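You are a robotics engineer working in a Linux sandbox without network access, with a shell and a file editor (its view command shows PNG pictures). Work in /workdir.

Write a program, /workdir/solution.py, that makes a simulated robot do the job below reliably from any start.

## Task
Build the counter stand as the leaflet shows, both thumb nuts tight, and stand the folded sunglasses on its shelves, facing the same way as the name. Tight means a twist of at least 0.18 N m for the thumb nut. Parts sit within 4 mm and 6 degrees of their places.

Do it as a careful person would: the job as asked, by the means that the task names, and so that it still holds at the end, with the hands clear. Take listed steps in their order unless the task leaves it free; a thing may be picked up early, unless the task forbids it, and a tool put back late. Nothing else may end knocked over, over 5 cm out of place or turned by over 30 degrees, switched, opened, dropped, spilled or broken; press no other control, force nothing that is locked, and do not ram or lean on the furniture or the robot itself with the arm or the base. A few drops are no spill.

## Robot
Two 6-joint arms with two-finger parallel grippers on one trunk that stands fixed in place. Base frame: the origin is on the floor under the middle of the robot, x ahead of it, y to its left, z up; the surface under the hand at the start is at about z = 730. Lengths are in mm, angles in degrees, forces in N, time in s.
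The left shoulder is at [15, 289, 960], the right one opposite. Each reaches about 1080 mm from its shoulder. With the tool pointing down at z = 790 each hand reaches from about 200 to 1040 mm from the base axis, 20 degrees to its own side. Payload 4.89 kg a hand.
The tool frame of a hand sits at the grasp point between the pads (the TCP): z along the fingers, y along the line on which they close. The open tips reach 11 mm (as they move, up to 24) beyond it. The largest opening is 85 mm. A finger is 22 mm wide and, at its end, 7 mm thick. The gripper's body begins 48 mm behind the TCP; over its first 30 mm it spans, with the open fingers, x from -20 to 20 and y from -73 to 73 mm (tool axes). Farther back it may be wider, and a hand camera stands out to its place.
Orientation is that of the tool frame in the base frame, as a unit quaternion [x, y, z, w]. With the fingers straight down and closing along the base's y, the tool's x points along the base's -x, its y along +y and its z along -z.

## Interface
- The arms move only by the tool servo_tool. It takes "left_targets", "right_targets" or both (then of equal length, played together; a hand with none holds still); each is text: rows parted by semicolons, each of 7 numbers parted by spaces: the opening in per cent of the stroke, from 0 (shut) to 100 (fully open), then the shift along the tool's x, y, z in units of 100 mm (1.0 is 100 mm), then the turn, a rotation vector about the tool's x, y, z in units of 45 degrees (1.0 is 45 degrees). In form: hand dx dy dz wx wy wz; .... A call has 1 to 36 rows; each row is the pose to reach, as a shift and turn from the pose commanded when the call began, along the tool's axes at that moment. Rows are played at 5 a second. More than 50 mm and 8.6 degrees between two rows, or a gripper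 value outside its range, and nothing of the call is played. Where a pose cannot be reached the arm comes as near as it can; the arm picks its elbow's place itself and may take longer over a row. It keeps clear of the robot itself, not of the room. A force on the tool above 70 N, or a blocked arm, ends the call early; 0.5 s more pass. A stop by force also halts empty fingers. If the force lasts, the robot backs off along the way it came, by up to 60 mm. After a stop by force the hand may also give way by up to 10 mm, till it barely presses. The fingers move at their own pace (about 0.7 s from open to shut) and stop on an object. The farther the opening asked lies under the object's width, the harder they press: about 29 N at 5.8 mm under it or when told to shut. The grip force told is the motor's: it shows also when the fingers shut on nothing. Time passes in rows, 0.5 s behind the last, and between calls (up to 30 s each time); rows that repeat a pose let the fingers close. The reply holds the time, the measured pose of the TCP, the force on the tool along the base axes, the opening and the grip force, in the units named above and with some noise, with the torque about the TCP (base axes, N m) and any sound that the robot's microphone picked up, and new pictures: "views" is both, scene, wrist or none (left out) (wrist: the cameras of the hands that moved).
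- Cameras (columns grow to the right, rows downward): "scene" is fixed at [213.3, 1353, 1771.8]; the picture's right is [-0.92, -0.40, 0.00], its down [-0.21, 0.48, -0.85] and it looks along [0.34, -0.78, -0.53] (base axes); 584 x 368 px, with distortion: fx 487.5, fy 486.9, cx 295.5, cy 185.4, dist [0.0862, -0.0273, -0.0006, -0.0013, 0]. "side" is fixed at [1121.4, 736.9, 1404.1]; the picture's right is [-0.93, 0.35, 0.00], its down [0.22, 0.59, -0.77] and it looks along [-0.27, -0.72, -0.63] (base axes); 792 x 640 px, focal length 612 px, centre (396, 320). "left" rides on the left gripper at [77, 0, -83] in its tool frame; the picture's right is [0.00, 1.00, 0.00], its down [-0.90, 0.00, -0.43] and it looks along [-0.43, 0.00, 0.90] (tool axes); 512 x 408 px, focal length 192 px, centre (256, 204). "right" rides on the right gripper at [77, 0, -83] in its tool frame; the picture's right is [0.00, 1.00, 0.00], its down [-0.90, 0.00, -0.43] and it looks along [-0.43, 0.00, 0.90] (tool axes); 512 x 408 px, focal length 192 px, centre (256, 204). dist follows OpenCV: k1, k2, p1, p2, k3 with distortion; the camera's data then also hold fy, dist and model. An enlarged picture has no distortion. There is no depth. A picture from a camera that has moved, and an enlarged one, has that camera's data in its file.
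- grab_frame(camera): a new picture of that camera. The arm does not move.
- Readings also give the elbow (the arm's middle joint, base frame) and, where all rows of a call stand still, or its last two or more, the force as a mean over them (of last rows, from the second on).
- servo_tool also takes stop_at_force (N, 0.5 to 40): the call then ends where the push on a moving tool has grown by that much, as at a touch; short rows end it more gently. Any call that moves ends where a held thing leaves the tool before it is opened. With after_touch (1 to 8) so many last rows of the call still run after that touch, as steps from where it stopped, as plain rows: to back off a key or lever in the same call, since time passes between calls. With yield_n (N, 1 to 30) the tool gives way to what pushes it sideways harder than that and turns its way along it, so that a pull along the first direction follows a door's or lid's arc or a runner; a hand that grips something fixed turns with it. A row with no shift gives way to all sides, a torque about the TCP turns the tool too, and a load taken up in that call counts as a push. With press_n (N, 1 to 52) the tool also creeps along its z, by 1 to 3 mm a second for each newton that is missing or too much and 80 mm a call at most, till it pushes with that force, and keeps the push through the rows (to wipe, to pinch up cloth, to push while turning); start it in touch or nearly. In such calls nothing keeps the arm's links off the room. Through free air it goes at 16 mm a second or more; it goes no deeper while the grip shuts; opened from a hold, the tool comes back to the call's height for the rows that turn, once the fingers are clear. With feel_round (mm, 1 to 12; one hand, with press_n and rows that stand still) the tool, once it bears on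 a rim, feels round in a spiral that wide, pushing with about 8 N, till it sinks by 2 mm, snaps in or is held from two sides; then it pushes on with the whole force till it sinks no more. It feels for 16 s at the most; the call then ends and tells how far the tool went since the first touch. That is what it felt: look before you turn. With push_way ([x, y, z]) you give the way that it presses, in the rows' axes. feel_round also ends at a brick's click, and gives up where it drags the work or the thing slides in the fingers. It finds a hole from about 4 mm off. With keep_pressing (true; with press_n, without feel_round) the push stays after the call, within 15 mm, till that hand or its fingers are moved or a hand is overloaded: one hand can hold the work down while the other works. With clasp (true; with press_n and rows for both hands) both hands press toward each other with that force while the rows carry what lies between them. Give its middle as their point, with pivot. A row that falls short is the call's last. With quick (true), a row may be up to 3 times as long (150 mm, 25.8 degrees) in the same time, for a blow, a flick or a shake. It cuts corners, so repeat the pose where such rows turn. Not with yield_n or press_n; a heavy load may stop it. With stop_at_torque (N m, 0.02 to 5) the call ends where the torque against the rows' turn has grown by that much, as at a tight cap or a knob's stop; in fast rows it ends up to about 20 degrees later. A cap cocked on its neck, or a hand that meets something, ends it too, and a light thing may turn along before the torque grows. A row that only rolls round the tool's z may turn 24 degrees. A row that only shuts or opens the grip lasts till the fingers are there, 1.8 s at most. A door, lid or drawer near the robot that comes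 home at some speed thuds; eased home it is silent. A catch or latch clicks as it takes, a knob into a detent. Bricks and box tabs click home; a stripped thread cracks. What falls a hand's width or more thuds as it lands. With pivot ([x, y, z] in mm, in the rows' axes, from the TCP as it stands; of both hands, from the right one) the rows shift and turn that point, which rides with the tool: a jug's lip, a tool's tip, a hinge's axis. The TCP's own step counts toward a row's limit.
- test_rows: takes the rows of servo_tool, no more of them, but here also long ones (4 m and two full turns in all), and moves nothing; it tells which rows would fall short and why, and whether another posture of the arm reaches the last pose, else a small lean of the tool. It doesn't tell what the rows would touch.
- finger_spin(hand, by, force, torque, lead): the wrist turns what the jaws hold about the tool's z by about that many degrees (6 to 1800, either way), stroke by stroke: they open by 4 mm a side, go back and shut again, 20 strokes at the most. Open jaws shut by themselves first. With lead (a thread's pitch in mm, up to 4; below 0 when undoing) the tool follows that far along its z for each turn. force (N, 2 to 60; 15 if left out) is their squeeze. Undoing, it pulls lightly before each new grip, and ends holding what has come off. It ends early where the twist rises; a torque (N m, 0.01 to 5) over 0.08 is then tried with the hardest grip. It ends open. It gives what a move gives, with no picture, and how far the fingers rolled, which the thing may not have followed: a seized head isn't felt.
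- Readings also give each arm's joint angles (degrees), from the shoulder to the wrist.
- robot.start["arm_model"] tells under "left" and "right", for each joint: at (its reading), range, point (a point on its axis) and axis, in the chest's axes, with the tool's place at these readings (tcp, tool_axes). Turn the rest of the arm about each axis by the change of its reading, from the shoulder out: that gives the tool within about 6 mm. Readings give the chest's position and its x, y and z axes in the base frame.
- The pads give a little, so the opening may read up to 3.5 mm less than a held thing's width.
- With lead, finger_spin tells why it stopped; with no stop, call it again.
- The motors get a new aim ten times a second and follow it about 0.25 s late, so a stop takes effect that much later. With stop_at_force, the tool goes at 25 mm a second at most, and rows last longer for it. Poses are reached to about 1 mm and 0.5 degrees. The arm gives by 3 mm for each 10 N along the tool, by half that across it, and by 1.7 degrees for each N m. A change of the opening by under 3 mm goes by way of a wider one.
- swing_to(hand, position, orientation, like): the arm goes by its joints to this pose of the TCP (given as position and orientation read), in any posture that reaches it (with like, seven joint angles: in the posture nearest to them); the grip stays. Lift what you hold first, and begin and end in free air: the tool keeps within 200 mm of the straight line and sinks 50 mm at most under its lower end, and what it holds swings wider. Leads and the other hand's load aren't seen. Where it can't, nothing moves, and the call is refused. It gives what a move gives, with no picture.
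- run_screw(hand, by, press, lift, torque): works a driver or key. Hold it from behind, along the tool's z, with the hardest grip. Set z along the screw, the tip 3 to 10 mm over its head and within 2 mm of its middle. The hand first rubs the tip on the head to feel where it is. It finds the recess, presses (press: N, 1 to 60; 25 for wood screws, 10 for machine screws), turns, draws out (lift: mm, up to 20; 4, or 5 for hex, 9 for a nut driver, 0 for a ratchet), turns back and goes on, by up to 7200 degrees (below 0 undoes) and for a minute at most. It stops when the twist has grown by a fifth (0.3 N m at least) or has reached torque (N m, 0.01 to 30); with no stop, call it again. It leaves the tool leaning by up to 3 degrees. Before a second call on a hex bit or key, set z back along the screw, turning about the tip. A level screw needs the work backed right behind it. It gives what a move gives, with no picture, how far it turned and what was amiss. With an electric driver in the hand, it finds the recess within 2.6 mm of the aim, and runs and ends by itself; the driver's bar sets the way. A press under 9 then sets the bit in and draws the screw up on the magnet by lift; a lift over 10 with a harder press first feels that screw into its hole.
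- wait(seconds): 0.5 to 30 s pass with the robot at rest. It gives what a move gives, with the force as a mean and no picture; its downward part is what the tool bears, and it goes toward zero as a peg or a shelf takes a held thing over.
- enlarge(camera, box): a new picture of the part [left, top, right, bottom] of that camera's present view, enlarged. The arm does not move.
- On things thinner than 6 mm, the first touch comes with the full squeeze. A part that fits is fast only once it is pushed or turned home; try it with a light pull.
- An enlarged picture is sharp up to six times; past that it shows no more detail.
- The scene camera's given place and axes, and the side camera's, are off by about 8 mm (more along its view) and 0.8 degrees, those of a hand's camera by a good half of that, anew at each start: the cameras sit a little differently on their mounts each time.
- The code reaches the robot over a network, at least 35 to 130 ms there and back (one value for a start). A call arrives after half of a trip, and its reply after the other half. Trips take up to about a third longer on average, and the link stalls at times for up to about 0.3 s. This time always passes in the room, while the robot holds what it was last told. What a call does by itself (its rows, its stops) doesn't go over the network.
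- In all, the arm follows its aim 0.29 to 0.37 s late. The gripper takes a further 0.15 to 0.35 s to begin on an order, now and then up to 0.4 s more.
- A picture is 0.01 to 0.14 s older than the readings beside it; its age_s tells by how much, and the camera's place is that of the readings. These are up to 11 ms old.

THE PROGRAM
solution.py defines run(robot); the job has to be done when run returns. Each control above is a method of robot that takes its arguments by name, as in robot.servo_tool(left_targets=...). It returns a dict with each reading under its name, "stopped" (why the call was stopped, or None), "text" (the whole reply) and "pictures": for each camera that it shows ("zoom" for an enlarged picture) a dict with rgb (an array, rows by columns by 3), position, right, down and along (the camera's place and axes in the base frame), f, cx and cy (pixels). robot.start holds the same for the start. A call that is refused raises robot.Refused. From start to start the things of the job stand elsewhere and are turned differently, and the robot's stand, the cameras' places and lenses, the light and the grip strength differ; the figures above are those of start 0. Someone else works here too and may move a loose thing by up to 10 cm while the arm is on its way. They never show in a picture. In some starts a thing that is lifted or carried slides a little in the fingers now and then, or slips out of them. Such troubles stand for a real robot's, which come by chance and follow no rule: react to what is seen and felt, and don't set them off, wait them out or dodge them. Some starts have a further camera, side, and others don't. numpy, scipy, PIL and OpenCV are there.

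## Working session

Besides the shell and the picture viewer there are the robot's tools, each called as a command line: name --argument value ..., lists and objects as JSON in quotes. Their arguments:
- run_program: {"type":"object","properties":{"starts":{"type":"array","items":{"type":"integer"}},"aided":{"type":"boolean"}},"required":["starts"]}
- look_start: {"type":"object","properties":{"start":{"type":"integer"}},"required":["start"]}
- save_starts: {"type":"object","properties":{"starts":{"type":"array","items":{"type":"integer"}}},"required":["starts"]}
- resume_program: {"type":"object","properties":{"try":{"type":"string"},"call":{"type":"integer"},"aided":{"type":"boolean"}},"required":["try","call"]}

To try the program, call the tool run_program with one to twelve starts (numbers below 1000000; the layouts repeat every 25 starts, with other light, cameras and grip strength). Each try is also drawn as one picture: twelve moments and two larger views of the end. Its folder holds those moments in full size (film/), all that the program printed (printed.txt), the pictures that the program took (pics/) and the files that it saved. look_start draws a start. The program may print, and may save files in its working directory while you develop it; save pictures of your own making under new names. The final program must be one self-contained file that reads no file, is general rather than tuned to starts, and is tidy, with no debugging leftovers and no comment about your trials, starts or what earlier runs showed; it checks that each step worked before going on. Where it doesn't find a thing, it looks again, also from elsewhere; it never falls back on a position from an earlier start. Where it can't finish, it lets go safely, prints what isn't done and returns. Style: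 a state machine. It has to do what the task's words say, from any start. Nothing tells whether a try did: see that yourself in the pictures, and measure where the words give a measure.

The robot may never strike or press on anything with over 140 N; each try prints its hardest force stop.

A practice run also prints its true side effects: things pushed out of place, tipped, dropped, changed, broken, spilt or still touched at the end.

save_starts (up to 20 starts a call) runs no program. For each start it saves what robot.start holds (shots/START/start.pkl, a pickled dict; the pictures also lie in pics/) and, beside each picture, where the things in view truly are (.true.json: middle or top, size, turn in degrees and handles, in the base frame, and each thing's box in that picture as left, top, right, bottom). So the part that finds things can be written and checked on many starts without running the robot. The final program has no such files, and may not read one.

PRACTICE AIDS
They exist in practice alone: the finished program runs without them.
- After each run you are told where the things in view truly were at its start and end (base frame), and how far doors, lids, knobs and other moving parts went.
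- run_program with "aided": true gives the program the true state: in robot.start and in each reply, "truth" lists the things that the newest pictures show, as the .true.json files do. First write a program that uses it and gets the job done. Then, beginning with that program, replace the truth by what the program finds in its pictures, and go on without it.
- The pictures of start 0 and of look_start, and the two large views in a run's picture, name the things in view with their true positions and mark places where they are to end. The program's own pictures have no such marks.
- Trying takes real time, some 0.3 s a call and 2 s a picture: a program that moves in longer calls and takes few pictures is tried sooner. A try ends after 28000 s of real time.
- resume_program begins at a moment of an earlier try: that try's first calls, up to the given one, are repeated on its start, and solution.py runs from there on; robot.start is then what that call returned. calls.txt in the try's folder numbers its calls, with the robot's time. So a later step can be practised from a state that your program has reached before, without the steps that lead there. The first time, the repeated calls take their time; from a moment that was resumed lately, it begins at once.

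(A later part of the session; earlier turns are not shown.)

```bash
cd /workdir; cat src/g_job.py
```

```text
# ---------------------------------------------------------------------------- the job

SNUG, TIGHT = 0.1, 0.26
ROUNDS = 24


class Job(Cell):
    """The state machine: each state does its work and returns the next one."""

    def __init__(self, robot):
        super().__init__(robot)
        self.done, self.tight, self.first_pictures = {}, [], []
        self.step = self.thing = self.plan = self.origin = self.last_seen = None
        self.rounds = 0

    def work(self):
        state = self.survey
        while state:
            try:
                state = state()
            except (Trouble, self.robot.Refused) as trouble:
                print(f"{state.__name__}: {trouble}")
                self.rounds += 1
                self.setbacks += [self.plan] * bool(self.plan)
                state = self.recover if self.rounds < ROUNDS else self.give_up

    @property
    def holder(self):
        return next((arm for arm in self.arms if arm.load), None)

    def seat(self, step):
        return self.foot.pose @ step.seat

    def seated(self, thing):
        """The thing as it would be in the present step's seat."""
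        return Thing(thing.name, self.seat(self.step), self.foot, self.step.entry + 5)

    def sits(self, thing, step, height=3):
        misses = inv(self.seat(step)) @ thing.pose @ thing.shape.turns
        x, y, z = place_of(misses[0])
        square = length(turn_of(misses)).min() < (15 if thing.shape is NUT else 7)
        return np.hypot(x, y) < 6 and abs(z) < height and square

    def survey(self):
        """Finds the table and everything on it."""
        self.things, self.first_pictures = [], []
        pictures = self.first_pictures
        for arm in self.arms:
            self.find_pads(self.look(arm, carry(arm.tool, PADS.corners)))
        for aside in (0, 70, -70):
            pictures += self.sweep(aside)
            self.find_table(pictures)
            if self.calibrate(pictures):
                for name in SHAPES:
                    self.discover(name, pictures, fallen=aside < 0 and bool(SHAPES[name].grips))
                if not any(self.lacking(step.name) for step in STEPS):
                    break
        if not self.named("foot"):
            raise Trouble("the foot is not to be seen")
        return self.align_cameras

    def align_cameras(self):
        """Takes close pictures of the foot from all sides, to learn how the hand cameras are mounted."""
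        points, pictures = carry(self.foot.pose, FOOT.corners * (0.8, 1, 1)), self.first_pictures
        for arm in self.arms:
            tools = [STRAIGHT_DOWN]
            for slants, distance in [((10, 0, 20), 230)] + 2 * [((40, 30), 260), ((25, 10), 170)]:
                def novel(_, options):
                    return -np.minimum(apart(options[:, None], np.array(tools))[1].min(1), 100) / 40

                if self.observe(arm, points, slants, (distance, distance + 60), novel):
                    pictures.append(self.look(arm, points))
                    tools.append(arm.tool)
            self.park(arm)
        if not self.calibrate(pictures):
            raise Trouble("the pictures of the foot do not agree")
        self.step, self.first_pictures = STEPS[0], []
        return self.choose

    def choose(self):
        """Goes on to the first open step, and plans the way of its part."""
        for self.step in (step for step in STEPS if step not in self.done):
            things = [thing for thing in self.named(self.step.name) if thing not in self.done.values()]
            things = [thing for thing in things if thing.carrier is self.foot] or things
            if not things:
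                return self.give_up
            first = things[0]
            if self.sits(first, self.step) and not first.unsure and (first.shape is not NUT or first in self.tight):
                self.done[self.step], self.rounds, self.setbacks = first, 0, []
                continue
            if first.shape is BOARD and first.unsure:
                self.thing = first
                return self.identify
            plans = {Planner(self, thing, self.step).from_table(): thing for thing in things}
            self.plan = best_of(plans)
            self.rounds += 1 if self.plan else ROUNDS // 3
            if self.rounds >= ROUNDS:
                return self.give_up
            self.thing = plans[self.plan]
            if not self.plan:
                return self.miss(self.thing, "is out of reach where it was seen")
            return self.slide if self.plan.action == "slide" else self.approach
        return self.inspect

    def identify(self):
        """Looks at the part from one side after another, till its marks tell which way round it is."""
        thing, holder, turns = self.thing, self.holder, FLIPS[self.thing.name]
        votes, likely = 0, np.ones(len(turns), bool)
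        self.park(*self.arms)
        for distance in (260, 200, 340, 260):
            poses = thing.pose @ turns[likely]
            faces = np.concatenate([poses[:, :3, :3] @ mark.inward for mark in MARKS[thing.name]])
            pictures = self.view(thing.corners, (55, 45, 65), distance + np.array([0, 100, 220]),
                                 lambda rays, _: 4 * (1 - (rays @ faces.T).max(1)))
            if holder:
                pictures.append(self.look(holder, thing.corners))
                self.measure_hold(holder, pictures)
            elif not self.relocate(thing, pictures):
                return self.miss(thing)
            votes += np.array([self.markings(thing, pose, pictures) for pose in thing.pose @ turns])
            likely = votes > votes.max() - 0.3
            if likely.sum() == 1:
                turn = turns[likely][0]
                thing.pose, thing.unsure = thing.pose @ turn, False
                if holder:
                    holder.turn_load(turn)
                    self.origin.pose = self.origin.pose @ turn
                return self.carry_on if holder else self.choose
        raise Trouble(f"it can't be made out which way round the {thing.name} is")

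    def approach(self):
        """Brings the open hand before the part and looks whether it is still there."""
        arm, grip, thing = self.plan.arm, self.plan.grip, self.thing
        self.park(self.other(arm))
        self.travel(arm, thing.pose @ grip.taken().tool @ along(Z, -STAND_OFF), grip.opening())
        planned = thing.pose
        if not self.relocate(thing, [self.look(arm, np.concatenate([thing.corners, place_of(planned) + 35 * CUBE]))]):
            return self.miss(thing)
        if thing.shape is NUT:
            thing.pose = frame(place_of(thing.pose) - place_of(planned)) @ planned
        return self.take if close(thing.pose, planned, 7, 5) else self.choose

    def slide(self):
        """Slides the mirror, which lies too flat to be gripped, with the finger tips pressed on it."""
        arm, press, thing = self.plan.arm, self.plan.grip, self.thing
        start, goal = (face @ press.tool for face in (upper_face(thing.pose), self.plan.pose))
        self.park(self.other(arm))
        self.travel(arm, start @ along(Z, -STAND_OFF), press.width)
        self.settle(arm, start @ along(Z, -30), 1.5, 1)
        if self.glide(arm, start @ along(Z, 5), 4, stop_at_force=5):
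            goal[2, 3] = arm.command[2, 3]
            self.press(arm, blend(arm.command, goal, np.clip(np.arange(-2, 34) / 32, 0, 1)), 10)
            thing.pose = self.plan.pose @ MIRROR_LYING
        self.glide(arm, arm.command @ along(Z, -STAND_OFF))
        self.last_seen = place_of(upper_face(thing.pose))
        return self.search

    def take(self):
        """Grips the part and lifts it free."""
        arm, grip, thing = self.plan.arm, self.plan.grip, self.thing
        self.close_in(arm, thing.pose @ grip.taken().tool)
        fit = self.measure(self.expected(thing, 2), [self.look(arm, thing.corners, 0.3)], thing)
        if fit.sight > 0.25 and (fit.agreement < 0.05 or apart(fit.pose, thing.pose)[0] > 5):
            raise Trouble(f"the {thing.name} is no longer between the fingers")
        if thing.shape is NUT and self.sits(thing, self.step, 9):
            arm.grip = grip
            return self.tighten
        self.origin = replace(thing)
        self.clasp(arm, thing, grip)
        thing.carrier, thing.rise = None, Thing.rise
        self.glide(arm, along(Z, self.origin.rise) @ arm.command, 10)
        return self.carry_on

    def carry_on(self):
        """Plans the way on for the part as it is held."""
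        arm = self.holder
        self.park(self.other(arm))
        self.plan = Planner(self, self.thing, self.step).onward({arm: ([arm.grip], np.zeros(1))})
        if not self.plan:
            return self.put_back
        return {"seat": self.mount, "put down": self.put_down, "hand over": self.hand_over}[self.plan.action]

    def put_down(self):
        """Lays the part where a hand can take it afresh."""
        self.set_down(self.holder, self.plan.pose)
        self.thing.pose = self.plan.pose
        return self.choose

    def put_back(self):
        """Returns the part to where it was taken from or, if that is out of reach, to a free spot on the table."""
        arm, thing = self.holder, self.thing
        poses = np.concatenate([[self.origin.pose], self.free_spots(thing)])
        costs = visit_costs(arm, poses, [arm.grip], self.obstacles(thing), self.origin.rise, True)[:, 0]
        elsewhere = np.isinf(costs[0]) and np.isfinite(costs).any()
        place = Thing(thing.name, poses[costs.argmin()]) if elsewhere else self.origin
        self.set_down(arm, place.pose, place.rise - 5 if place.carrier else 0)
        thing.move_to(place)
        return self.choose

    def hand_over(self):
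        """Passes the part to the other hand."""
        giver, grip, thing = self.holder, self.plan.next_grip, self.thing
        taker = self.other(giver)
        self.travel(giver, self.plan.pose @ giver.hold)
        self.travel(taker, thing.pose @ grip.tool @ along(Z, -STAND_OFF), grip.opening())
        self.measure_hold(giver, [self.look(arm, thing.corners) for arm in self.arms])
        self.close_in(taker, thing.pose @ grip.tool)
        self.clasp(taker, thing, grip)
        self.let_go(giver)
        self.rounds += 1
        return self.carry_on if self.rounds < ROUNDS else self.give_up

    def mount(self):
        """Aims the part at what it goes on, and lowers it into its seat."""
        arm, step, thing, seat = self.holder, self.step, self.thing, self.seat(self.step)
        offset = inv(seat) @ self.plan.pose
        drop = offset[2, 3]
        arm.turn_load(about(Z, -turn_of(offset)[2]))
        pictures = self.hover(arm, along(Z, drop) @ seat, step.entry - drop, place_of(seat) + step.entry * Z)
        if thing.unsure:
            return self.identify
        if not close(arm.hold, arm.grip.tool, 9, 8):
            raise Trouble(f"the {thing.name} has shifted in the hand")
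        mouth = self.measure_mouth(pictures)
        if "glasses" in thing.name:
            self.lay(arm, frame(place_of(seat - mouth) / 2) @ mouth, 3)
        elif thing.shape is NUT:
            self.insert(arm, mouth, mouth, step.entry, 8)
            return self.tighten
        elif drop:
            self.insert(arm, along(Z, drop + 7) @ mouth, along(Z, drop + 7) @ seat, step.entry - drop - 7, 2)
        else:
            self.insert(arm, mouth, seat if step.supports else mouth, step.entry, 2.5)
        return self.release

    def measure_mouth(self, pictures):
        """The present step's seat, put where the parts that it goes on are seen to stand."""
        step, seat, shifts = self.step, self.seat(self.step), []
        for support, nominal in ([(self.done[STEPS[number]], self.seat(STEPS[number])) for number in step.supports]
                                 or [(self.foot, self.foot.pose)]):
            guess = Guess(support.shape, nominal, nominal @ along(Z, 14), np.array([1, 1, 0.5, 1.5, 1.5, 1.5]))
            if support.shape is FOOT:
                guess = Guess(FOOT, nominal, seat, np.array([1.5, 1.5, 0.5, 0, 0, 0.3]))
            fit = self.measure(guess, pictures, support)
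            if fit.sight > 0.2 and fit.agreement < 0 and fit.quality < 0.4:
                self.last_seen = place_of(seat)
                raise Trouble(f"the {support.name} is not in its place")
            shifts.append(fit.pose @ inv(nominal))
        left, right = (carry(shift @ seat, np.array([(x, 0, step.entry)]))[0]
                       for shift, x in ((shifts[0], -62), (shifts[-1], 62)))
        x = unit((right - left) * (1, 1, 0))
        mouth = frame_of_axes((left + right) / 2 - step.entry * Z, x, np.cross(Z, x), Z)
        if step.name == "nut":
            mouth = self.measure(Guess(STUD, mouth, mouth, np.array([1.5, 1.5, 0.3, 0, 0, 0])), pictures).pose
        return mouth

    def tighten(self):
        """Turns the nut stroke by stroke: lightly till it is snug, then slowly with the full grip."""
        arm = self.plan.arm
        arm.load, grip, seat = None, arm.grip, self.seat(self.step)
        axis = seat @ about(Z, turn_of(inv(seat) @ arm.tool @ inv(grip.tool))[2])
        obstacles = np.concatenate([self.obstacles(self.thing), self.other(arm).body()])
        first, last = stroke_range(arm, axis @ along(Z, 1), grip, obstacles)

        def swing(end, pace, sink, **options):
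            start = turn_of(inv(axis) @ arm.command @ inv(grip.tool))[2]
            shares = np.linspace(0, 1, int(abs(end - start) / pace) + 2)[1:]
            poses = axis @ along(Z, 2 - sink * shares) @ about(Z, start + shares * (end - start))
            return self.play(arm, poses @ grip.tool, **options)

        stops = 0
        for turned in range(0, 4500, first - last):
            self.set_fingers(arm, grip.opening(releasing=True))
            swing(first, 22, 0, quick=True)
            firm = stops or turned > 2800
            self.set_fingers(arm, 0 if firm else grip.width - 3.5)
            if not arm.holding or abs(arm.width - grip.width) > 4:
                raise Trouble("the nut is not on its post")
            stopped = (swing(last, 3, 1, stop_at_torque=TIGHT) if firm else
                       swing(last, 20, 1.5, quick=True, stop_at_torque=SNUG))
            stops = stops + 1 if stopped else 0
            if stops == 3:
                self.tight.append(self.thing)
                return self.release
        self.thing.move_to(self.seated(self.thing))
        raise Trouble("the nut does not come tight")

    def release(self):
        """Lets go, and looks whether the part sits in its place."""
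        arm, thing = self.plan.arm, self.thing
        thing.move_to(self.seated(thing))
        self.let_go(arm)
        found = self.relocate(thing, [self.look(hand, thing.corners, 0.25) for hand in self.arms])
        self.park(self.other(arm))
        return self.choose if found else self.miss(thing)

    def inspect(self):
        """Looks the finished stand over."""
        self.park(*self.arms)
        corners = np.concatenate([thing.corners for thing in self.done.values()])
        pictures = self.view(corners, (45, 55, 35), (360, 440, 520))
        for step, thing in self.done.items():
            fit = self.measure(self.expected(thing, 2), pictures, thing)
            if thing.shape is not MIRROR and fit.sight > 0.5 and not fit.plausible:
                self.step = step
                return self.miss(self.done.pop(step))
        print("The stand is built and the sunglasses stand on it.")
        return None

    def miss(self, thing, finding="is not where it was expected"):
        print(f"the {thing.name} {finding}")
        self.thing, self.last_seen = thing, place_of(thing.pose)
        return self.search

    def search(self):
        """Looks for a missing part round the place where it was last seen, then all over the table."""
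        thing = self.thing
        self.park(*self.arms)
        ring = (*self.last_seen[:2], self.table + 30) + CUBE * (140, 140, 30)
        pictures = self.view(ring, (20, 35, 5, 50), (360, 440, 520))
        for aside, enough in ((None, 0.35), (0, FOUND), (70, 0)):
            if aside is not None:
                pictures += self.sweep(aside)
            for base in self.named("foot") + self.named("block"):
                fit = self.measure(self.expected(base, 1), pictures, base)
                if fit.sight > 0.3 and fit.agreement < 0.1 and fit.quality < 0.4:
                    self.relocate(base, pictures)
            if self.holder:
                self.last_seen = None
                return self.carry_on
            if self.relocate(thing, pictures, fallen=True):
                nearer = self.view(thing.corners, (35, 20, 50), 170 + thing.shape.radius + np.array([0, 80, 160]))
                if self.relocate(thing, nearer + pictures[:2], fallen=True) > enough:
                    self.last_seen = None
                    return self.choose
        return self.give_up

    def recover(self):
        """Draws the empty hands back after trouble, and takes the work up again."""
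        for arm in self.arms:
            arm.command = arm.tool
        for arm in self.arms:
            dropped = arm.load and not arm.holding
            if dropped:
                thing, arm.load, self.last_seen = arm.load, None, place_of(arm.load.pose)
                places = [self.origin, self.seated(thing)]
                thing.move_to(min(places, key=lambda place: length((place_of(place.pose) - self.last_seen)[:2])))
            elif arm.load:
                arm.grip = replace(arm.grip, tool=arm.hold)
            others = np.concatenate([self.obstacles(), self.other(arm).body()])
            if dropped or not arm.load and clearance(arm.body(), others) < 25:
                self.set_fingers(arm, max(arm.opening, min(arm.width + RELEASE_SLACK, STROKE)))
                self.glide(arm, arm.command @ along(Z, -STAND_OFF), stop_at_force=15)
        if not self.step:
            return self.survey
        if self.last_seen is not None:
            return self.search
        if not self.holder:
            return self.choose
        return self.carry_on if len(self.setbacks) % 3 else self.put_back

    def give_up(self):
        """Puts back what is held, clears the hands and tells what is left undone."""
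        for _ in range(3):
            try:
                self.recover()
                if self.holder:
                    self.put_back()
                self.park(*self.arms)
                break
            except (Trouble, self.robot.Refused) as trouble:
                print(f"give_up: {trouble}")
        print("Not done:", ", ".join(step.name for step in STEPS if step not in self.done) or "the last check")
        return None


def run(robot):
    Job(robot).work()
```

```bash
cd /workdir; cat src/a_geometry.py src/b_arm.py; cat dev/log.py
```

```text
"""Builds the counter stand and stands the sunglasses on it.

Lengths are in mm, angles in degrees, forces in N. A frame is a 4 x 4 matrix; a box is the
matrix that maps the cube [-1, 1]^3 onto it. Leading array axes broadcast throughout.
"""
import copy
import functools
import itertools
from dataclasses import dataclass, field, replace

import cv2
import numpy as np
from scipy.spatial import ConvexHull
from scipy.spatial.transform import Rotation

# ---------------------------------------------------------------------------- geometry

X, Y, Z = np.eye(3)
CUBE = np.array(list(itertools.product((-1.0, 1.0), repeat=3)))
inv = np.linalg.inv


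def frame(place=(0, 0, 0), turn=(0, 0, 0)):
    """Frames from places and rotation vectors."""
    place, turn = np.broadcast_arrays(np.asarray(place, float), np.asarray(turn, float))
    axes = Rotation.from_rotvec(np.radians(turn).reshape(-1, 3)).as_matrix()
    out = np.zeros(place.shape[:-1] + (4, 4))
    out[..., :3, :3] = axes.reshape(place.shape[:-1] + (3, 3))
    out[..., :3, 3] = place
    out[..., 3, 3] = 1
    return out


def about(axis, angles):
    return frame(turn=np.multiply.outer(angles, axis))


def along(axis, lengths):
    return frame(np.multiply.outer(lengths, axis))


def frame_of_axes(place, x, y, z):
    out = frame(place)
    out[:3, :3] = Rotation.from_matrix(np.column_stack([x, y, z])).as_matrix()
    return out


def place_of(frames):
    return frames[..., :3, 3]


def turn_of(frames):
    vectors = Rotation.from_matrix(frames[..., :3, :3].reshape(-1, 3, 3)).as_rotvec()
    return np.degrees(vectors).reshape(frames.shape[:-2] + (3,))


def length(vectors):
    return np.linalg.norm(vectors, axis=-1)


def unit(vectors):
    return vectors / np.maximum(length(vectors), 1e-9)[..., None]


def apart(a, b):
    """Distance and angle between frames."""
    step = inv(a) @ b
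    return length(place_of(step)), length(turn_of(step))


def close(a, b, distance, angle):
    return np.all(np.less(apart(a, b), (distance, angle)))


def blend(a, b, shares):
    """Frames on the straight way from a to b."""
    step = inv(a) @ b
    return a @ frame(np.multiply.outer(shares, place_of(step)), np.multiply.outer(shares, turn_of(step)))


def carry(frames, points):
    """Points (n x 3) taken out of each of the frames."""
    return points @ np.swapaxes(frames[..., :3, :3], -1, -2) + frames[..., None, :3, 3]


def box(*spans):
    """A box from its span along each axis: (low, high), or half its size about zero."""
    low, high = np.array([s if np.ndim(s) else (-s, s) for s in spans], float).T
    out = np.diag([*(high - low) / 2, 1.0])
    out[:3, 3] = (low + high) / 2
    return out


def bar(start, end, half_width, half_thickness):
    """A box between two points (y, z), half_width wide along x."""
    dy, dz = np.subtract(end, start)
    lie = frame((0, *start), X * np.degrees(np.arctan2(dz, dy)))
    return lie @ box(half_width, (0, np.hypot(dy, dz)), half_thickness)


def clearance(groups, obstacles, enough=30.0):
    """The least gap between each group of boxes and the obstacles, at most `enough`."""
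    shape, groups = groups.shape[:-3], groups.reshape((-1,) + groups.shape[-3:])
    least = np.full(len(groups), float(enough))
    if not len(groups) or not len(obstacles):
        return least.reshape(shape)
    middle, extent = place_of(groups), np.abs(groups[..., :3, :3]).sum(-1) + enough
    for obstacle in obstacles:
        spread = np.abs(obstacle[:3, :3]).sum(-1)
        group, member = np.nonzero((np.abs(middle - obstacle[:3, 3]) < extent + spread).all(-1))
        if len(group):
            np.minimum.at(least, group, gap(groups[group, member], obstacle))
    return least.reshape(shape)


def gap(boxes, other):
    """The gaps between boxes and one other box, by separating axes (below zero: overlap)."""
    half = length(other[:3, :3].T)
    axes = other[:3, :3] / half
    offset = (place_of(boxes) - other[:3, 3]) @ axes
    edges = np.swapaxes(boxes[:, :3, :3], 1, 2) @ axes
    own = unit(edges)
    fixed = np.broadcast_to(np.eye(3), own.shape)
    normals = np.concatenate([own, fixed, unit(np.cross(own[:, :, None], fixed[:, None])).reshape(-1, 9, 3)], 1)
    gaps = (np.abs(normals @ offset[..., None])[..., 0] - np.abs(normals) @ half
            - np.abs(normals @ np.swapaxes(edges, 1, 2)).sum(-1))
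    return np.where(length(normals) > 0.5, gaps, -np.inf).max(1)


def first_hit(starts, rays, boxes):
    """After how many of its own lengths each ray meets a box (inf: never)."""
    nearest = np.full(np.broadcast_shapes(starts.shape, rays.shape)[:-1], np.inf)
    for inverse in inv(boxes):
        origin, way = carry(inverse, starts), rays @ inverse[:3, :3].T
        way = np.where(np.abs(way) < 1e-9, 1e-9, way)
        low, high = (-1 - origin) / way, (1 - origin) / way
        enter, leave = np.maximum(np.minimum(low, high).max(-1), 0), np.maximum(low, high).min(-1)
        nearest = np.where(enter < leave, np.minimum(nearest, enter), nearest)
    return nearest


def hidden(eyes, points, boxes, slack=0.8):
    """Whether boxes lie between each eye and the points, ending over `slack` short of them."""
    rays = eyes[..., None, :] - points
    return first_hit(points + slack * unit(rays), rays, boxes) < 1


def grown(boxes, margin):
    out = boxes.copy()
    out[..., :3, :3] *= 1 + margin / np.linalg.norm(boxes[..., :3, :3], axis=-2, keepdims=True)
    return out


# ---------------------------------------------------------------------------- the arms

UPPER_ARM, FOREARM, WRIST_OFFSET, WRIST_LINK, HAND_LENGTH = 425.0, 392.0, 134.0, 100.0, 242.0
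JOINT_LOW = np.array([-120, -70, 12, -55, 18, -170])
JOINT_HIGH = np.array([120, 105, 155, 262, 162, 170])
STROKE = 85.0
TABLE_HEIGHT = 730.0
CAMERA_MOUNT = frame_of_axes((77, 0, -83), Y, (-0.9027, 0, -0.4303), (-0.4303, 0, 0.9027))
TRUNK = box((-150, 150), 520, (0, 820))


def finger_reach(opening):
    """How far the finger tips stand beyond the TCP."""
    return np.sqrt(57.15 ** 2 - (opening / 2 - 5.5) ** 2) - 32.85


@functools.cache
def gripper_boxes(opening):
    """The gripper in the tool frame; the two pads come first."""
    y, tip = opening / 2, finger_reach(opening)
    knuckle = (57 + 0.07 * opening, -63 - 0.28 * opening)
    finger = np.array([box(11, (y, y + 7), (tip - 38, tip)),
                       bar((y + 7, tip - 24), (y + 24, tip - 51), 13, 5),
                       box(14, (y + 1, y + 30), (tip - 57, tip - 40)),
                       bar((y + 25, tip - 51), knuckle, 14, 7),
                       bar((13, -77), (y + 7, tip - 46), 20, 6)])
    fingers = np.stack([finger, about(Z, 180) @ finger], 1).reshape(-1, 4, 4)
    body = [box(20, 63, (-92, -62)), box(31, 36, (-80, -60)), box(38, 42, (-150, -78)),
            box((-56, -30), 18, (-124, -84)), box((37, 75), 8, (-130, -102)), CAMERA_MOUNT @ box(15, 15, (-30, -3))]
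    return np.concatenate([fingers, body])


class Arm:
    """One arm: its kinematics, its readings and the pose that it was last told.

    `load` is the thing in its hand, `grip` the grip meant for it and `hold` the tool's frame as seen in the thing's.
    `errors` are the shift and turn of its camera on the mount.
    """

    def __init__(self, name, start):
        self.name = name
        self.side = 1 if name == "left" else -1
        chest = np.round(start["chest position"])
        self.base = chest + start["arm_model"][name]["point"][0]
        self.errors = np.zeros(6)
        self.table_tone = np.zeros(3, np.float32)
        self.landmarks = []
        self.load = self.grip = self.hold = None
        self.read(start)
        self.command = self.tool
        self.opening = STROKE

    def read(self, reply):
        def value(key):
            return np.array(reply[f"{self.name}_{key}"], float)

        self.tool = frame(value("position"), np.degrees(Rotation.from_quat(value("orientation")).as_rotvec()))
        self.joints = np.delete(value("joint angles"), 2)
        self.width, self.squeeze = float(value("gripper_width")), float(value("finger_force"))
        self.force, self.torque = value("force"), value("torque")

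    @property
    def holding(self):
        return self.width > 1.5 and self.squeeze > 2.5

    def turn_load(self, turn):
        """Takes the load to be turned within its own outline."""
        self.hold, self.grip = inv(turn) @ self.hold, replace(self.grip, tool=inv(turn) @ self.grip.tool)

    def follow_slide(self):
        """Takes the load to have slid to a grip near by that is as wide as the fingers now stand, if there is one."""
        for grip in self.load.shape.grips:
            if abs(grip.width - self.width) < 2 and close(grip.tool, self.hold, 45, 8):
                self.grip, self.hold = grip, grip.tool
                return

    def solve(self, tools):
        """Joint angles for tool frames, and their distance from the limits (below zero: out of reach)."""
        x, z = tools[..., :3, 0], tools[..., :3, 2]
        wrist = place_of(tools) - HAND_LENGTH * z - self.base
        radius = np.maximum(length(wrist[..., :2]), WRIST_OFFSET + 1)
        heading = np.arctan2(wrist[..., 1], wrist[..., 0]) + self.side * np.arcsin(WRIST_OFFSET / radius)
        ahead = np.stack([np.cos(heading), np.sin(heading), 0 * heading], -1)
        bend = np.arccos(np.clip(-self.side * (z * np.cross(Z, ahead)).sum(-1), -1, 1))
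        pitch = np.arctan2(-z[..., 2], (z * ahead).sum(-1))
        link = np.sin(pitch)[..., None] * ahead + np.cos(pitch)[..., None] * Z
        rest = wrist - WRIST_LINK * link
        out, up = (rest * ahead).sum(-1), rest[..., 2]
        cosine = (out ** 2 + up ** 2 - UPPER_ARM ** 2 - FOREARM ** 2) / (2 * UPPER_ARM * FOREARM)
        elbow = np.arccos(np.clip(cosine, -1, 1))
        shoulder = np.arctan2(out, up) - np.arctan2(FOREARM * np.sin(elbow), UPPER_ARM + FOREARM * np.cos(elbow))
        roll = np.arctan2(self.side * (np.cross(link, x) * z).sum(-1), -(link * x).sum(-1))
        joints = np.degrees(np.stack([-self.side * heading, shoulder, elbow,
                                      shoulder + elbow + np.pi / 2 - pitch, bend, roll], -1))
        return joints, np.minimum(joints - JOINT_LOW, JOINT_HIGH - joints).min(-1)

    def links(self, joints):
        """The tool frames for joint angles, and the boxes of the arm's links."""
        q, s = np.moveaxis(joints, -1, 0), self.side
        upper = frame(self.base) @ about(Z, -s * q[0]) @ about(Y, q[1])
        fore = upper @ along(Z, UPPER_ARM) @ about(Y, q[2])
        wrist = fore @ along(Z, FOREARM) @ about(Y, 90 - q[3])
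        hand = wrist @ frame((0, -s * WRIST_OFFSET, WRIST_LINK)) @ about(Z, s * (q[4] - 90)) @ about(Y, 90)
        tools = hand @ about(Z, -s * q[5]) @ along(Z, HAND_LENGTH)
        inward = along(Y, -s * WRIST_OFFSET)
        boxes = [upper @ inward @ box(62, 68, (-60, UPPER_ARM + 60)), fore @ box(62, 68, 62),
                 fore @ box(46, 52, (0, FOREARM + 46)), wrist @ box(46, 75, 46),
                 wrist @ inward @ box(44, 52, (-62, 60)), hand @ box(44, 44, (-62, 95))]
        return tools, np.stack(boxes, -3)

    def boxes(self, joints, hand_boxes):
        """The boxes of the arm's links and of what rides on its tool frame."""
        tools, links = self.links(joints)
        return np.concatenate([links, tools[..., None, :, :] @ hand_boxes], -3)

    def body(self):
        """The boxes of the arm and its gripper as they stand."""
        return self.boxes(self.solve(self.tool)[0], gripper_boxes(min(round(self.width), STROKE)))



import pickle,time,traceback,builtins,sys
np.set_printoptions(precision=1,suppress=True,linewidth=190)
NM={'concrete foot':'foot','drilled block':'block','grooved upright':'upright','long maple post':'long post','short maple post':'short post','mirror panel':'mirror','name board':'board','small shelf':'shelf','thumb nut':'nut','sample sunglasses':'glasses'}
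NAME={id(v):k for k,v in SHAPES.items()}; NAME[id(STUD)]='stud'; NAME[id(PADS)]='pads'; NAME[id(HELD_MIRROR)]='mirror'
class Dev(Job):
    truth=[]; cases=[]; pics={}; t=0; state=''; notes=[]; quiet=False
    def work(self):
        for n in 'survey align_cameras choose identify approach slide take carry_on put_down put_back hand_over mount tighten release inspect search recover give_up'.split():
            def wrap(f,n=n):
                def g():
                    self.state=n; c0=time.process_time()
                    if n not in('choose','carry_on'): print('%4.0f %s %s'%(self.t,n.upper(),self.step.name if self.step else ''))
                    if n in('put_back','slide','search','recover','give_up'): self.notes.append('%.0f %s %s'%(self.t,n,self.step.name if self.step else ''))
                    try: return f()
                    except (Trouble,self.robot.Refused) as e: self.notes.append('%.0f %s: %s'%(self.t,n,str(e)[:90])); raise
                    finally:
                        p=self.plan
                        if n in('choose','carry_on') and p: print('     plan',self.step.name,p.arm.name,p.action,'%.1f'%p.cost,'spot',p.grip.spot,'w',p.grip.width,'skew %.0f'%length(turn_of(p.grip.skew)),'lean %.0f'%np.degrees(np.arccos(np.clip(-p.grip.tool[2,2],-1,1))),'cpu %.0f'%(time.process_time()-c0))
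                        if n in('survey','align_cameras'): print('     cam',[a.errors.round(2).tolist() for a in self.arms],'foot',[t.pose[:3,3] for t in self.named('foot')],len(self.things))
                g.__name__=n; return g
            setattr(self,n,wrap(getattr(self,n)))
        super().work()
    def call(self,control,**a):
        R=self.robot; me=self
        class P:
            Refused=R.Refused
            def __getattr__(s,k):
                def f(**a):
                    r=getattr(R,k)(**a); me.t=r.get('t',me.t)
                    if k=='servo_tool': me.last=r['text']
                    if r.get('pictures') and r.get('truth') is not None: me.truth=[t for t in r['truth'] if t['name'] in NM]
                    h='left' if 'left_targets' in a else 'right'
                    snd=[l for l in r['text'].split('\n') if 'heard' in l]
                    if snd: me.notes.append('%.0f %s %s'%(me.t,me.state,snd[0]))
                    if r.get('stopped') or snd or 'press_n' in a or (me.state=='tighten' and 'stop_at_torque' in a):
                        A=me.arms[h=='right']; z=''
                        if me.step and me.state in('mount','tighten') and A.hold is not None:
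                            T=frame(r[h+'_position'],np.degrees(Rotation.from_quat(r[h+'_orientation']).as_rotvec())); d=inv(me.seat(me.step))@T@inv(A.hold if A.load else A.grip.tool); z='at %s %.0f'%(place_of(d),turn_of(d)[2])
                        print('       >',(r.get('stopped') or '-').split('hand): ')[-1][:48],*snd,z,'F',np.array(r[h+'_force']),'tz',r[h+'_torque'][2],'w',r[h+'_gripper_width'],r[h+'_finger_force'],{k:v for k,v in a.items() if k.startswith(('stop','press'))})
                    return r
                return f
        self.robot=P()
        try: return super().call(control,**a)
        finally: self.robot=R
    def look(self,arm,points,margin=.12):
        p=super().look(arm,points,margin); p.n=len(self.pics); p.truth=self.truth
        self.pics[p.n]=dict(png=cv2.imencode('.png',p.rgb)[1],arm=arm.name,screens=p.screens,mount=p.tool@CAMERA_MOUNT,focal=p.focal,centre=p.centre,truth=self.truth,t=self.t,new=True)
        return p
    def travel(self,arm,tool,opening=None):
        try: super().travel(arm,tool,opening)
        except Trouble as e:
            if 'arrive' in str(e): print('     ARRIVE',apart(arm.tool,tool),arm.joints,arm.solve(tool)[0],[l for l in self.last.split('\n') if not l.startswith(('left_','right_','chest'))])
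            raise
    def clasp(self,arm,thing,grip):
        try: super().clasp(arm,thing,grip)
        finally: print('     clasp w',arm.width,arm.squeeze,'F',arm.force)
    def vs(self,shape,pose,pictures):
        n=NAME[id(shape)].replace('orange ','').replace('white ',''); c=[t for p in pictures for t in p.truth if NM[t['name']]==n]
        if not c: return ''
        mid=carry(pose,(shape.middle*(1,n!='glasses',1))[None])[0]; t=min(c[::-1],key=lambda t:round(length(t['centre']-mid),1))
        return '| true %s yaw %.0f tilt %d'%((t['centre']-mid),(t['yaw']-np.degrees(np.arctan2(pose[1,0],pose[0,0]))+180)%360-180,t['tilt'])
    def keep(self,kind,shape,pictures,without,fit,**kw):
        self.cases.append(dict(kind=kind,state=self.state,t=self.t,shape=NAME[id(shape)],pics=[p.n for p in pictures],things=[(t.name,t.pose.copy(),t in without) for t in self.things],
            cams={a.name:(a.errors.copy(),a.table_tone) for a in self.arms},outline=self.table_outline,fit=dict(fit.__dict__),**kw))
        return '     #%d %s %s q%.2f a%.2f s%.2f'%(len(self.cases)-1,kind,NAME[id(shape)],fit.quality,fit.agreement,fit.sight)
    def measure(self,guess,pictures,*without):
        f=super().measure(guess,pictures,*without); d=inv(guess.pivot)@f.pose@inv(guess.pose)@guess.pivot
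        s=self.keep('measure',guess.shape,pictures,without,f,guess=(guess.pose,guess.pivot,guess.doubt))
        if self.state not in('survey','align_cameras'): print(s,'shift',place_of(d),turn_of(d),self.vs(guess.shape,f.pose,pictures))
        return f
    def find(self,shape,pictures,*without,**kw):
        f=super().find(shape,pictures,*without,**kw); print(self.keep('find',shape,pictures,without,f,**kw),'at',place_of(f.pose),'up',f.pose[2,:3],self.vs(shape,f.pose,pictures)); return f
    def calibrate(self,pictures):
        ok=super().calibrate(pictures)
        if not self.named('foot'): print('     no foot'); return ok
        self.keep('calibrate',FOOT,pictures,[],Fit(self.foot.pose)); print('     calibrated',ok,self.vs(FOOT,self.foot.pose,pictures)); return ok
    def markings(self,*a):
        v=super().markings(*a); print('     markings %.2f'%v); return v
def run(robot):
    j=Dev(robot)
    try: j.work()
    except Exception: print(traceback.format_exc()[-1500:])
    pickle.dump((j.cases,j.pics),open('cases.pkl','wb'))
    import resource
    print(' '*2500+'\nt=%.0f done %d/12 rss %d cpu %.0f'%(j.t,len(j.done),resource.getrusage(0).ru_maxrss/1024,time.process_time()),*j.notes[:22],sep='\n')
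```

```bash
cd /workdir; cat src/e_plan.py
```

```text
# ---------------------------------------------------------------------------- planning

STAND_OFF = 85.0
HOVER = 16.0
SKEWS = {"board": ((12, 22, 32), (12, 22, 32)), "mirror": ((), (3, 6)), "other": ((12, 22, 32), (12, 22))}
OVERHANG = 42.0


class Trouble(Exception):
    """Something did not go as planned."""


class NoWay(Trouble):
    """The arm can't get there."""


@functools.cache
def hand_boxes(opening):
    """The gripper, with a margin round all but its pads."""
    boxes = gripper_boxes(opening)
    return np.concatenate([boxes[:2], grown(boxes[2:], 3)])


def hands_of(grips, opened=False, releasing=False):
    return np.array([hand_boxes(grip.opening(releasing) if opened else grip.width) for grip in grips])


def visit_costs(arm, poses, grips, obstacles, rise, releasing=False):
    """What it costs the arm to take a part from, or leave it at, each pose by each grip (inf: it can't)."""
    tools = poses[:, None] @ tools_of(grips)
    shut, opened = hands_of(grips), hands_of(grips, True, releasing)
    stages = [(tools, shut), (along(Z, rise) @ tools, shut)]
    stages += [(tools @ along(Z, -back), opened) for back in (0, 25, 55, STAND_OFF)]
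    joints, margins = arm.solve(np.array([stage for stage, _ in stages]))
    margin = np.where(np.ptp(joints[..., 5], axis=0) < 90, margins.min(0), -1)
    room = np.where(margin > 0, 10.0, -1.0)
    for (_, hands), stage in zip(stages, joints):
        live = np.nonzero(room > 1.2)
        if len(live[0]):
            room[live] = np.minimum(room[live], clearance(arm.boxes(stage[live], hands[live[1]]), obstacles, 10))
    lean = np.degrees(np.arccos(np.clip(-tools[..., 2, 2], -1, 1)))
    costs = 0.6 * (lean / 60) ** 2 + 1.5 * np.maximum(0, 1 - margin / 20) ** 2 + 0.5 * (1 - room / 10) ** 2
    return np.where(room > 1.2, costs, np.inf)


def joint_path(arm, corners, spacing=10.0):
    """Joint angles along straight legs in joint space, about `spacing` of hand travel apart."""
    path = [corners[:1]]
    for start, end in zip(corners, corners[1:]):
        travel = np.radians(np.abs(end - start)) @ (900, 900, 550, 350, 300, 150)
        path.append(np.linspace(start, end, int(travel / spacing / 2) + 2)[1:])
    return np.concatenate(path)


def route(arm, start, goal, hand, obstacles, table, brink):
    """A free way in joint space, and the room along it: out into free air, across, and in again.

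    A load is kept beyond x = `brink`, over the table, where that can be done.
    """
    low_things = np.concatenate([obstacles, [box((500, 1500), 1200, (0, table + 45))]])

    def ways_out(joints, wanted):
        tool = arm.links(joints)[0]
        inward = unit((arm.base - place_of(tool)) * (1, 1, 0))
        shifts = np.array([up * Z + back * inward for up in (0, 30, 70, 120, 180, 250) for back in (0, 30, 80, 160)])
        tools = np.concatenate([frame(shifts) @ tool, tool @ along(Z, [-50, -110])])
        ends, margins = arm.solve(tools)
        costs = np.r_[length(shifts), 50, 110] + 8 * bool(arm.load) * np.maximum(0, brink - tools[:, 0, 3])
        usable = (margins > -2) & (np.abs(ends[:, 5] - joints[5]) < 90)
        usable[usable] = clearance(arm.boxes(ends[usable], hand), low_things, wanted) >= wanted
        least = min(clearance(arm.boxes(joints, hand), obstacles, wanted) - 2, wanted - 2)
        legs = [joint_path(arm, np.array([joints, end])) for end in ends[usable]]
        return [(cost, leg[-1]) for cost, leg in zip(costs[usable], legs)
                if clearance(arm.boxes(leg, hand), obstacles, wanted).min() > least]

    def free(corners, wanted):
        path = joint_path(arm, np.array(corners), 20)
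        return clearance(arm.boxes(path, hand), low_things, wanted).min() > wanted - 3

    for wanted in (35, 18, 8):
        pairs = sorted(itertools.product(ways_out(start, wanted), ways_out(goal, wanted)),
                       key=lambda pair: pair[0][0] + pair[1][0])
        trials = [[first, last] for (_, first), (_, last) in pairs[:100:3] + pairs[100::12]]
        trials += [[first, (first + last) / 2 + (0, -up, bend, bend - up, 0, 0), last]
                   for up, bend in ((15, 0), (30, 10), (45, 35))
                   for (_, first), (_, last) in pairs[::max(1, len(pairs) // 6)]]
        for corners in trials:
            if (np.array(corners) < JOINT_HIGH + 2).all() and free(corners, wanted):
                path = joint_path(arm, np.array([start, *corners, goal]), 4)
                return path, clearance(arm.boxes(path, hand), obstacles, 35)
    raise NoWay(f"the {arm.name} arm finds no free way")


def viewpoints(arm, target, points, obstacles, screens, slants, distances, prefer=None):
    """Tool frames from which the arm's camera sees the points round `target`, the best first."""
    options = np.array(list(itertools.product(range(0, 360, 20), slants, distances, range(0, 360, 45))), float)
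    heading, slant, distance, roll = options.T
    rays = frame(target) @ about(Z, heading) @ about(Y, 180 - slant)
    cameras = rays @ along(Z, -distance) @ about(Z, roll) @ about(X, -12)
    tools = cameras @ inv(CAMERA_MOUNT)
    joints, margins = arm.solve(tools)
    live = (margins > 6) & (tools[:, 2, 2] < 0.1)
    live[live] = clearance(arm.boxes(joints[live], hand_boxes(STROKE)), obstacles, 40) >= 40
    tools, joints, eyes = tools[live], joints[live], place_of(cameras[live])
    spots, index = np.unique(eyes.round(1), axis=0, return_inverse=True)
    unseen = hidden(spots, points, screens, 3).mean(1)[index]
    costs = 6 * unseen + np.abs(joints - arm.joints).max(1) / 200 + np.maximum(0, 1 - margins[live] / 25)
    costs += (distance[live] - distances[0]) / 300 + np.abs(slant[live] - slants[0]) / 50
    if prefer:
        costs += prefer(unit(target - eyes), tools)
    return tools[np.argsort(costs)]


def stroke_range(arm, axis, grip, obstacles):
    """The angles about the axis between which the hand can turn a nut, the more anticlockwise one first."""
    angles = np.arange(-150, 151, 5)
    joints, margins = arm.solve(axis @ about(Z, angles) @ grip.tool)
    free = (margins > 2) & (clearance(arm.boxes(joints, hand_boxes(grip.opening(True))), obstacles, 2) > 1)
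    high = np.min(angles[~free & (angles > 0)], initial=155) - 5
    low = np.max(angles[~free & (angles < 0)], initial=-155) + 5
    if high - low < 30:
        raise NoWay(f"the {arm.name} arm has no room to turn the nut")
    spare = max(0, high - low - 150) // 2
    return high - spare, low + spare


@dataclass(eq=False)
class Plan:
    """How a part gets on: who holds it and how, and to which pose it goes for what."""
    cost: float
    arm: Arm
    grip: Grip
    action: str
    pose: np.ndarray
    next_grip: Grip = None


def best_of(plans):
    return min(filter(None, plans), key=lambda plan: plan.cost, default=None)


def cheapest(grips, costs, count):
    order = [i for i in np.argsort(costs)[:count] if np.isfinite(costs[i])]
    return [grips[i] for i in order], costs[order]


def spread(grips, costs, count):
    """Cheap grips that differ from one another."""
    grips, costs = cheapest(grips, costs, len(grips))
    tools, chosen = tools_of(grips), []
    handicap = np.zeros(len(grips))
    for _ in range(min(count, len(grips))):
        chosen.append(np.argmin(costs + handicap))
        distance, angle = apart(tools[chosen[-1]], tools)
        handicap = np.maximum(handicap, 1.5 * np.exp(-distance / 40 - angle / 30))
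        handicap[chosen] = np.inf
    return [grips[i] for i in chosen], costs[chosen]


class Planner:
    """Finds the way of one thing to its seat: straight, from hand to hand, or by way of the table."""

    def __init__(self, cell, thing, step):
        self.cell, self.thing, self.step, self.shape = cell, thing, step, thing.shape
        self.obstacles = cell.obstacles(thing)
        self.seats = cell.foot.pose @ step.seat @ self.shape.turns
        if self.shape is MIRROR:
            self.seats = np.concatenate(along(Z, [0, 8, 16, 24, 32])[:, None] @ self.seats)
        self.drops = self.seats[:, 2, 3] - self.seats[0, 2, 3]

    def distrust(self, arm, grips):
        """The extra cost of grips like those that have failed."""
        gaps = [apart(plan.grip.tool, tools_of(grips)) for plan in self.cell.setbacks if plan.arm is arm]
        return sum(0.5 * np.exp(-distance / 30 - angle / 25) for distance, angle in gaps)

    def seating(self, arm, grips):
        """The cost of seating the thing by each grip, and the seat that goes with it."""
        rise = self.step.entry + HOVER
        costs = np.concatenate([
            visit_costs(arm, self.seats[self.drops == drop], grips, self.obstacles, rise - drop, True) + drop / 3
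            for drop in np.unique(self.drops)])
        if self.shape is NUT:
            turned = [np.roll(costs, notches, 0) for notches in range(6)]
            costs = np.max(turned[:3], 0) + np.tensordot((1.5, 0.4, 0.4), np.isinf(turned[3:]), 1)
        return costs.min(0) + [grip.cost for grip in grips] + self.distrust(arm, grips), self.seats[costs.argmin(0)]

    def endings(self):
        """For each arm, good grips by which it can seat the thing, with their costs."""
        return {arm: spread(self.shape.grips, self.seating(arm, self.shape.grips)[0], 24) for arm in self.cell.arms}

    @property
    def relays(self):
        """For each arm, grips from above, by which it can pass the thing on to the other."""
        costs = np.array([grip.cost + 8 + 4 * grip.tool[2, 2] for grip in self.shape.grips])
        return dict.fromkeys(self.cell.arms, spread(self.shape.grips, costs, 12))

    def picks(self, grips):
        """For each arm, those of the grips by which it can take the thing, with their costs."""
        if not grips:
            return {}
        if self.shape is NUT:
            grips = [replace(grip, tool=turn @ grip.tool) for turn in self.shape.turns for grip in grips]
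        taken, pose = [grip.taken() for grip in grips], self.thing.pose[None]
        skews = length(turn_of(np.array([grip.skew for grip in grips])))
        costs = {arm: visit_costs(arm, pose, taken, self.obstacles, self.thing.rise)[0] + (skews > 0) + skews / 15
                 + self.distrust(arm, grips) for arm in self.cell.arms}
        return {arm: cheapest(grips, costs[arm], len(grips)) for arm in costs if np.isfinite(costs[arm]).any()}

    def askew(self, grips):
        """The grips turned off the part's faces, for what is too far away to take squarely."""
        thing, turned = self.thing, []
        swings, tilts = SKEWS.get(thing.name, SKEWS["other"] if not thing.carrier else ((), ()))
        for grip in grips:
            closing, pivot = (thing.pose @ grip.tool)[:3, 1], 12 * Z if thing.carrier else np.array(grip.spot)
            turns = [angle * Z for angle in swings] + [angle * unit(np.cross(Z, closing)) for angle in tilts]
            for turn in turns + [-turn for turn in turns]:
                skew = frame(pivot, turn @ thing.pose[:3, :3]) @ frame(-pivot)
                turned.append(replace(grip, skew=skew, slack=16 + length(turn) * (4 if thing.carrier else 0.9)))
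        return turned

    def grip_sets(self):
        """The usual grips, then ever more strained ones."""
        yield self.shape.grips
        steep = [grip for grip in self.shape.grips if (self.thing.pose @ grip.tool)[2, 2] < -0.4]
        leaned = [grip.leaned(angle) for grip in steep for angle in (-5, 5)]
        for grips in (leaned + self.askew(steep), self.askew(leaned)):
            reached = np.max([arm.solve(self.thing.pose @ tools_of([grip.taken() for grip in grips]))[1]
                              for arm in self.cell.arms], 0) > 0
            yield self.shape.admitted(list(itertools.compress(grips, reached)))

    def from_table(self):
        plan = None
        for grips, enough in zip(self.grip_sets(), (6, np.inf, np.inf)):
            plan = best_of([plan, self.onward(self.picks(grips))])
            if plan and plan.cost < enough:
                break
        if not plan and self.shape is MIRROR and lies_flat(self.thing.pose):
            return self.by_sliding()
        return plan

    def by_sliding(self):
        """The first leg of a way on which the mirror can be slid till it juts out over the table's near edge."""
        cell, thing, face = self.cell, self.thing, upper_face(self.thing.pose)
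        beneath = [other for other in cell.things
                   if face[2, 3] > cell.table + 8 and clearance(thing.hull, other.hull) < 4]
        obstacles, start = cell.obstacles(thing, *beneath), along(Z, cell.table + 4 - face[2, 3]) @ face

        def room(first, last, boxes):
            way = blend(first, last, np.linspace(0, 1, 20))
            return clearance(way[:, None] @ MIRROR_LYING @ MIRROR.hull, boxes[2:], 8)

        def usable(arm, faces, presses):
            costs = visit_costs(arm, faces, presses, obstacles, 30).max(0) + [press.cost for press in presses]
            return cheapest(presses, costs, len(presses))

        openings = {arm: presses for arm in cell.arms if (presses := usable(arm, face[None], PRESSES)[0])}
        ends = [frame((cell.table_front + 65 - OVERHANG, start[1, 3] + aside, start[2, 3]), 180 * Z)
                for aside in range(-300, 301, 50)]
        ends = [end for end in ends if cell.inland(place_of(end) + 100 * X) > 90 and any(
            np.isfinite(visit_costs(arm, (end @ MIRROR_LYING)[None], MIRROR.grips, obstacles, 15)).any()
            for arm in cell.arms)]
        stops = frame([(x, y, 0) for x, y in itertools.product(range(-200, 201, 50), repeat=2)]) @ start
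        stops = [stop for stop in stops if cell.inland(place_of(stop)) > 90]
        ways = [(apart(start, stop)[0] + apart(stop, end)[0] + 100, stop, end) for stop in stops for end in ends]
        ways += [(apart(start, end)[0], end, end) for end in ends if not beneath]
        for cost, stop, end in sorted(ways, key=lambda way: way[0]):
            first_leg = room(start, stop, obstacles)
            if first_leg.min() > first_leg[0] - 1 and room(stop, end, self.obstacles).min() > 7:
                leg = blend(start, stop, np.linspace(0, 1, 15))
                plans = [Plan(cost + strain, arm, press, "slide", stop) for arm, presses in openings.items()
                         for press, strain in zip(*usable(arm, leg, presses))]
                if plans:
                    return best_of(plans)
        return None

    def onward(self, holds):
        """The best plan from any of the holds: {arm: (grips, costs so far)}."""
        plans = []
        for arm, (grips, costs) in holds.items():
            ends, seats = self.seating(arm, grips)
            best = np.argmin(costs + ends)
            if np.isfinite(ends[best]):
                plans.append(Plan(costs[best] + ends[best], arm, grips[best], "seat", seats[best]))
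        if min((plan.cost for plan in plans), default=np.inf) > 3 and not self.shape.tall:
            plans.append(self.by_table(holds))
        if min((plan.cost for plan in plans if plan), default=np.inf) > (3 if self.shape.tall else 9):
            plans.append(self.by_hand(holds, self.endings))
        if not any(plans) and not self.thing.carrier:
            awkward = {arm: hold for arm, hold in holds.items()
                       if self.shape.tall or min(grip.tool[2, 2] for grip in hold[0]) > -0.5}
            plans.append(self.by_hand(awkward, self.relays))
        return best_of(plans)

    def by_table(self, holds):
        spots = self.cell.free_spots(self.thing)
        if not len(spots) or not holds:
            return None
        onward = np.full(len(spots), np.inf)
        for arm, (grips, costs) in self.endings.items():
            if grips:
                onward = np.minimum(onward, (visit_costs(arm, spots, grips, self.obstacles, 20) + costs).min(1))
        plans = []
        for arm, (grips, costs) in holds.items():
            grips, costs = spread(grips, costs + [min(grip.cost, 0.6) for grip in grips], 12)
            total = visit_costs(arm, spots, grips, self.obstacles, 20, True) + costs + onward[:, None] + 1.5
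            spot, grip = np.unravel_index(total.argmin(), total.shape)
            if np.isfinite(total.min()):
                plans.append(Plan(total.min(), arm, grips[grip], "put down", spots[spot]))
        return best_of(plans)

    def by_hand(self, holds, endings):
        def sweep(grips):
            opened = hands_of(grips, True)
            return tools_of(grips)[:, None] @ np.concatenate([along(Z, -back) @ opened for back in (0, 25, 55)], 1)

        pairs = []
        for giver, (grips, costs) in holds.items():
            taker = self.cell.other(giver)
            grips, costs = spread(grips, costs + [grip.cost / 2 for grip in grips], 60)
            shut, swept = tools_of(grips)[:, None] @ hands_of(grips), sweep(grips)
            for end, end_cost in zip(*endings[taker]):
                room = np.minimum(clearance(shut, sweep([end])[0], 15),
                                  clearance(swept, end.tool @ hand_boxes(end.width), 15))
                pairs += [(cost + end_cost + 2 * (1 - gap / 15) ** 2, giver, grip, end)
                          for cost, gap, grip in zip(costs, room, grips) if gap > 4]
        pairs = sorted(pairs, key=lambda pair: pair[0])[:80:2]
        tilted = frame(turn=np.multiply.outer([-90, -45, 45, 90], [X, Y])).reshape(-1, 4, 4)
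        return self.meeting(pairs, frame()[None]) or self.meeting(pairs, tilted)

    def meeting(self, pairs, tilts):
        """The best hand-over by one of the pairs of grips, with the thing tilted in one of the given ways."""
        places = [(x, y, self.cell.table + z) for x, z in ((560, 230), (690, 180), (690, 300)) for y in (-120, 0, 120)]
        poses = (frame(places)[:, None] @ about(Z, np.arange(0, 360, 20))).reshape(-1, 1, 4, 4)
        poses = (poses @ tilts @ frame(-self.shape.middle)).reshape(-1, 4, 4)
        poses = poses[clearance(poses[:, None] @ self.shape.hull, self.obstacles, 50) >= 50]
        beyond = np.array([self.cell.inland(place) < 0 for place in carry(poses, self.shape.middle[None])[:, 0]])
        plans = []
        for cost, giver, grip, end in pairs:
            taker = self.cell.other(giver)
            costs = 3 * beyond + sum(visit_costs(arm, poses, [hold], self.obstacles, 0)[:, 0]
                                     for arm, hold in ((giver, grip), (taker, end)))
            for index in np.argsort(costs)[:min(4, np.isfinite(costs).sum())]:
                backs = along(Z, [0, -STAND_OFF])
                first, second = (arm.boxes(arm.solve(poses[index] @ hold.tool @ backs)[0], hand_boxes(hold.opening()))
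                                 for arm, hold in ((giver, grip), (taker, end)))
                if all(clearance(one[:, :6], np.concatenate(other), 40).min() >= 40
                       for one, other in ((first, second), (second, first))):
                    plans.append(Plan(cost + costs[index] / 2 + 1.5, giver, grip, "hand over", poses[index], end))
                    break
            if len(plans) >= 5:
                break
        return best_of(plans)
```

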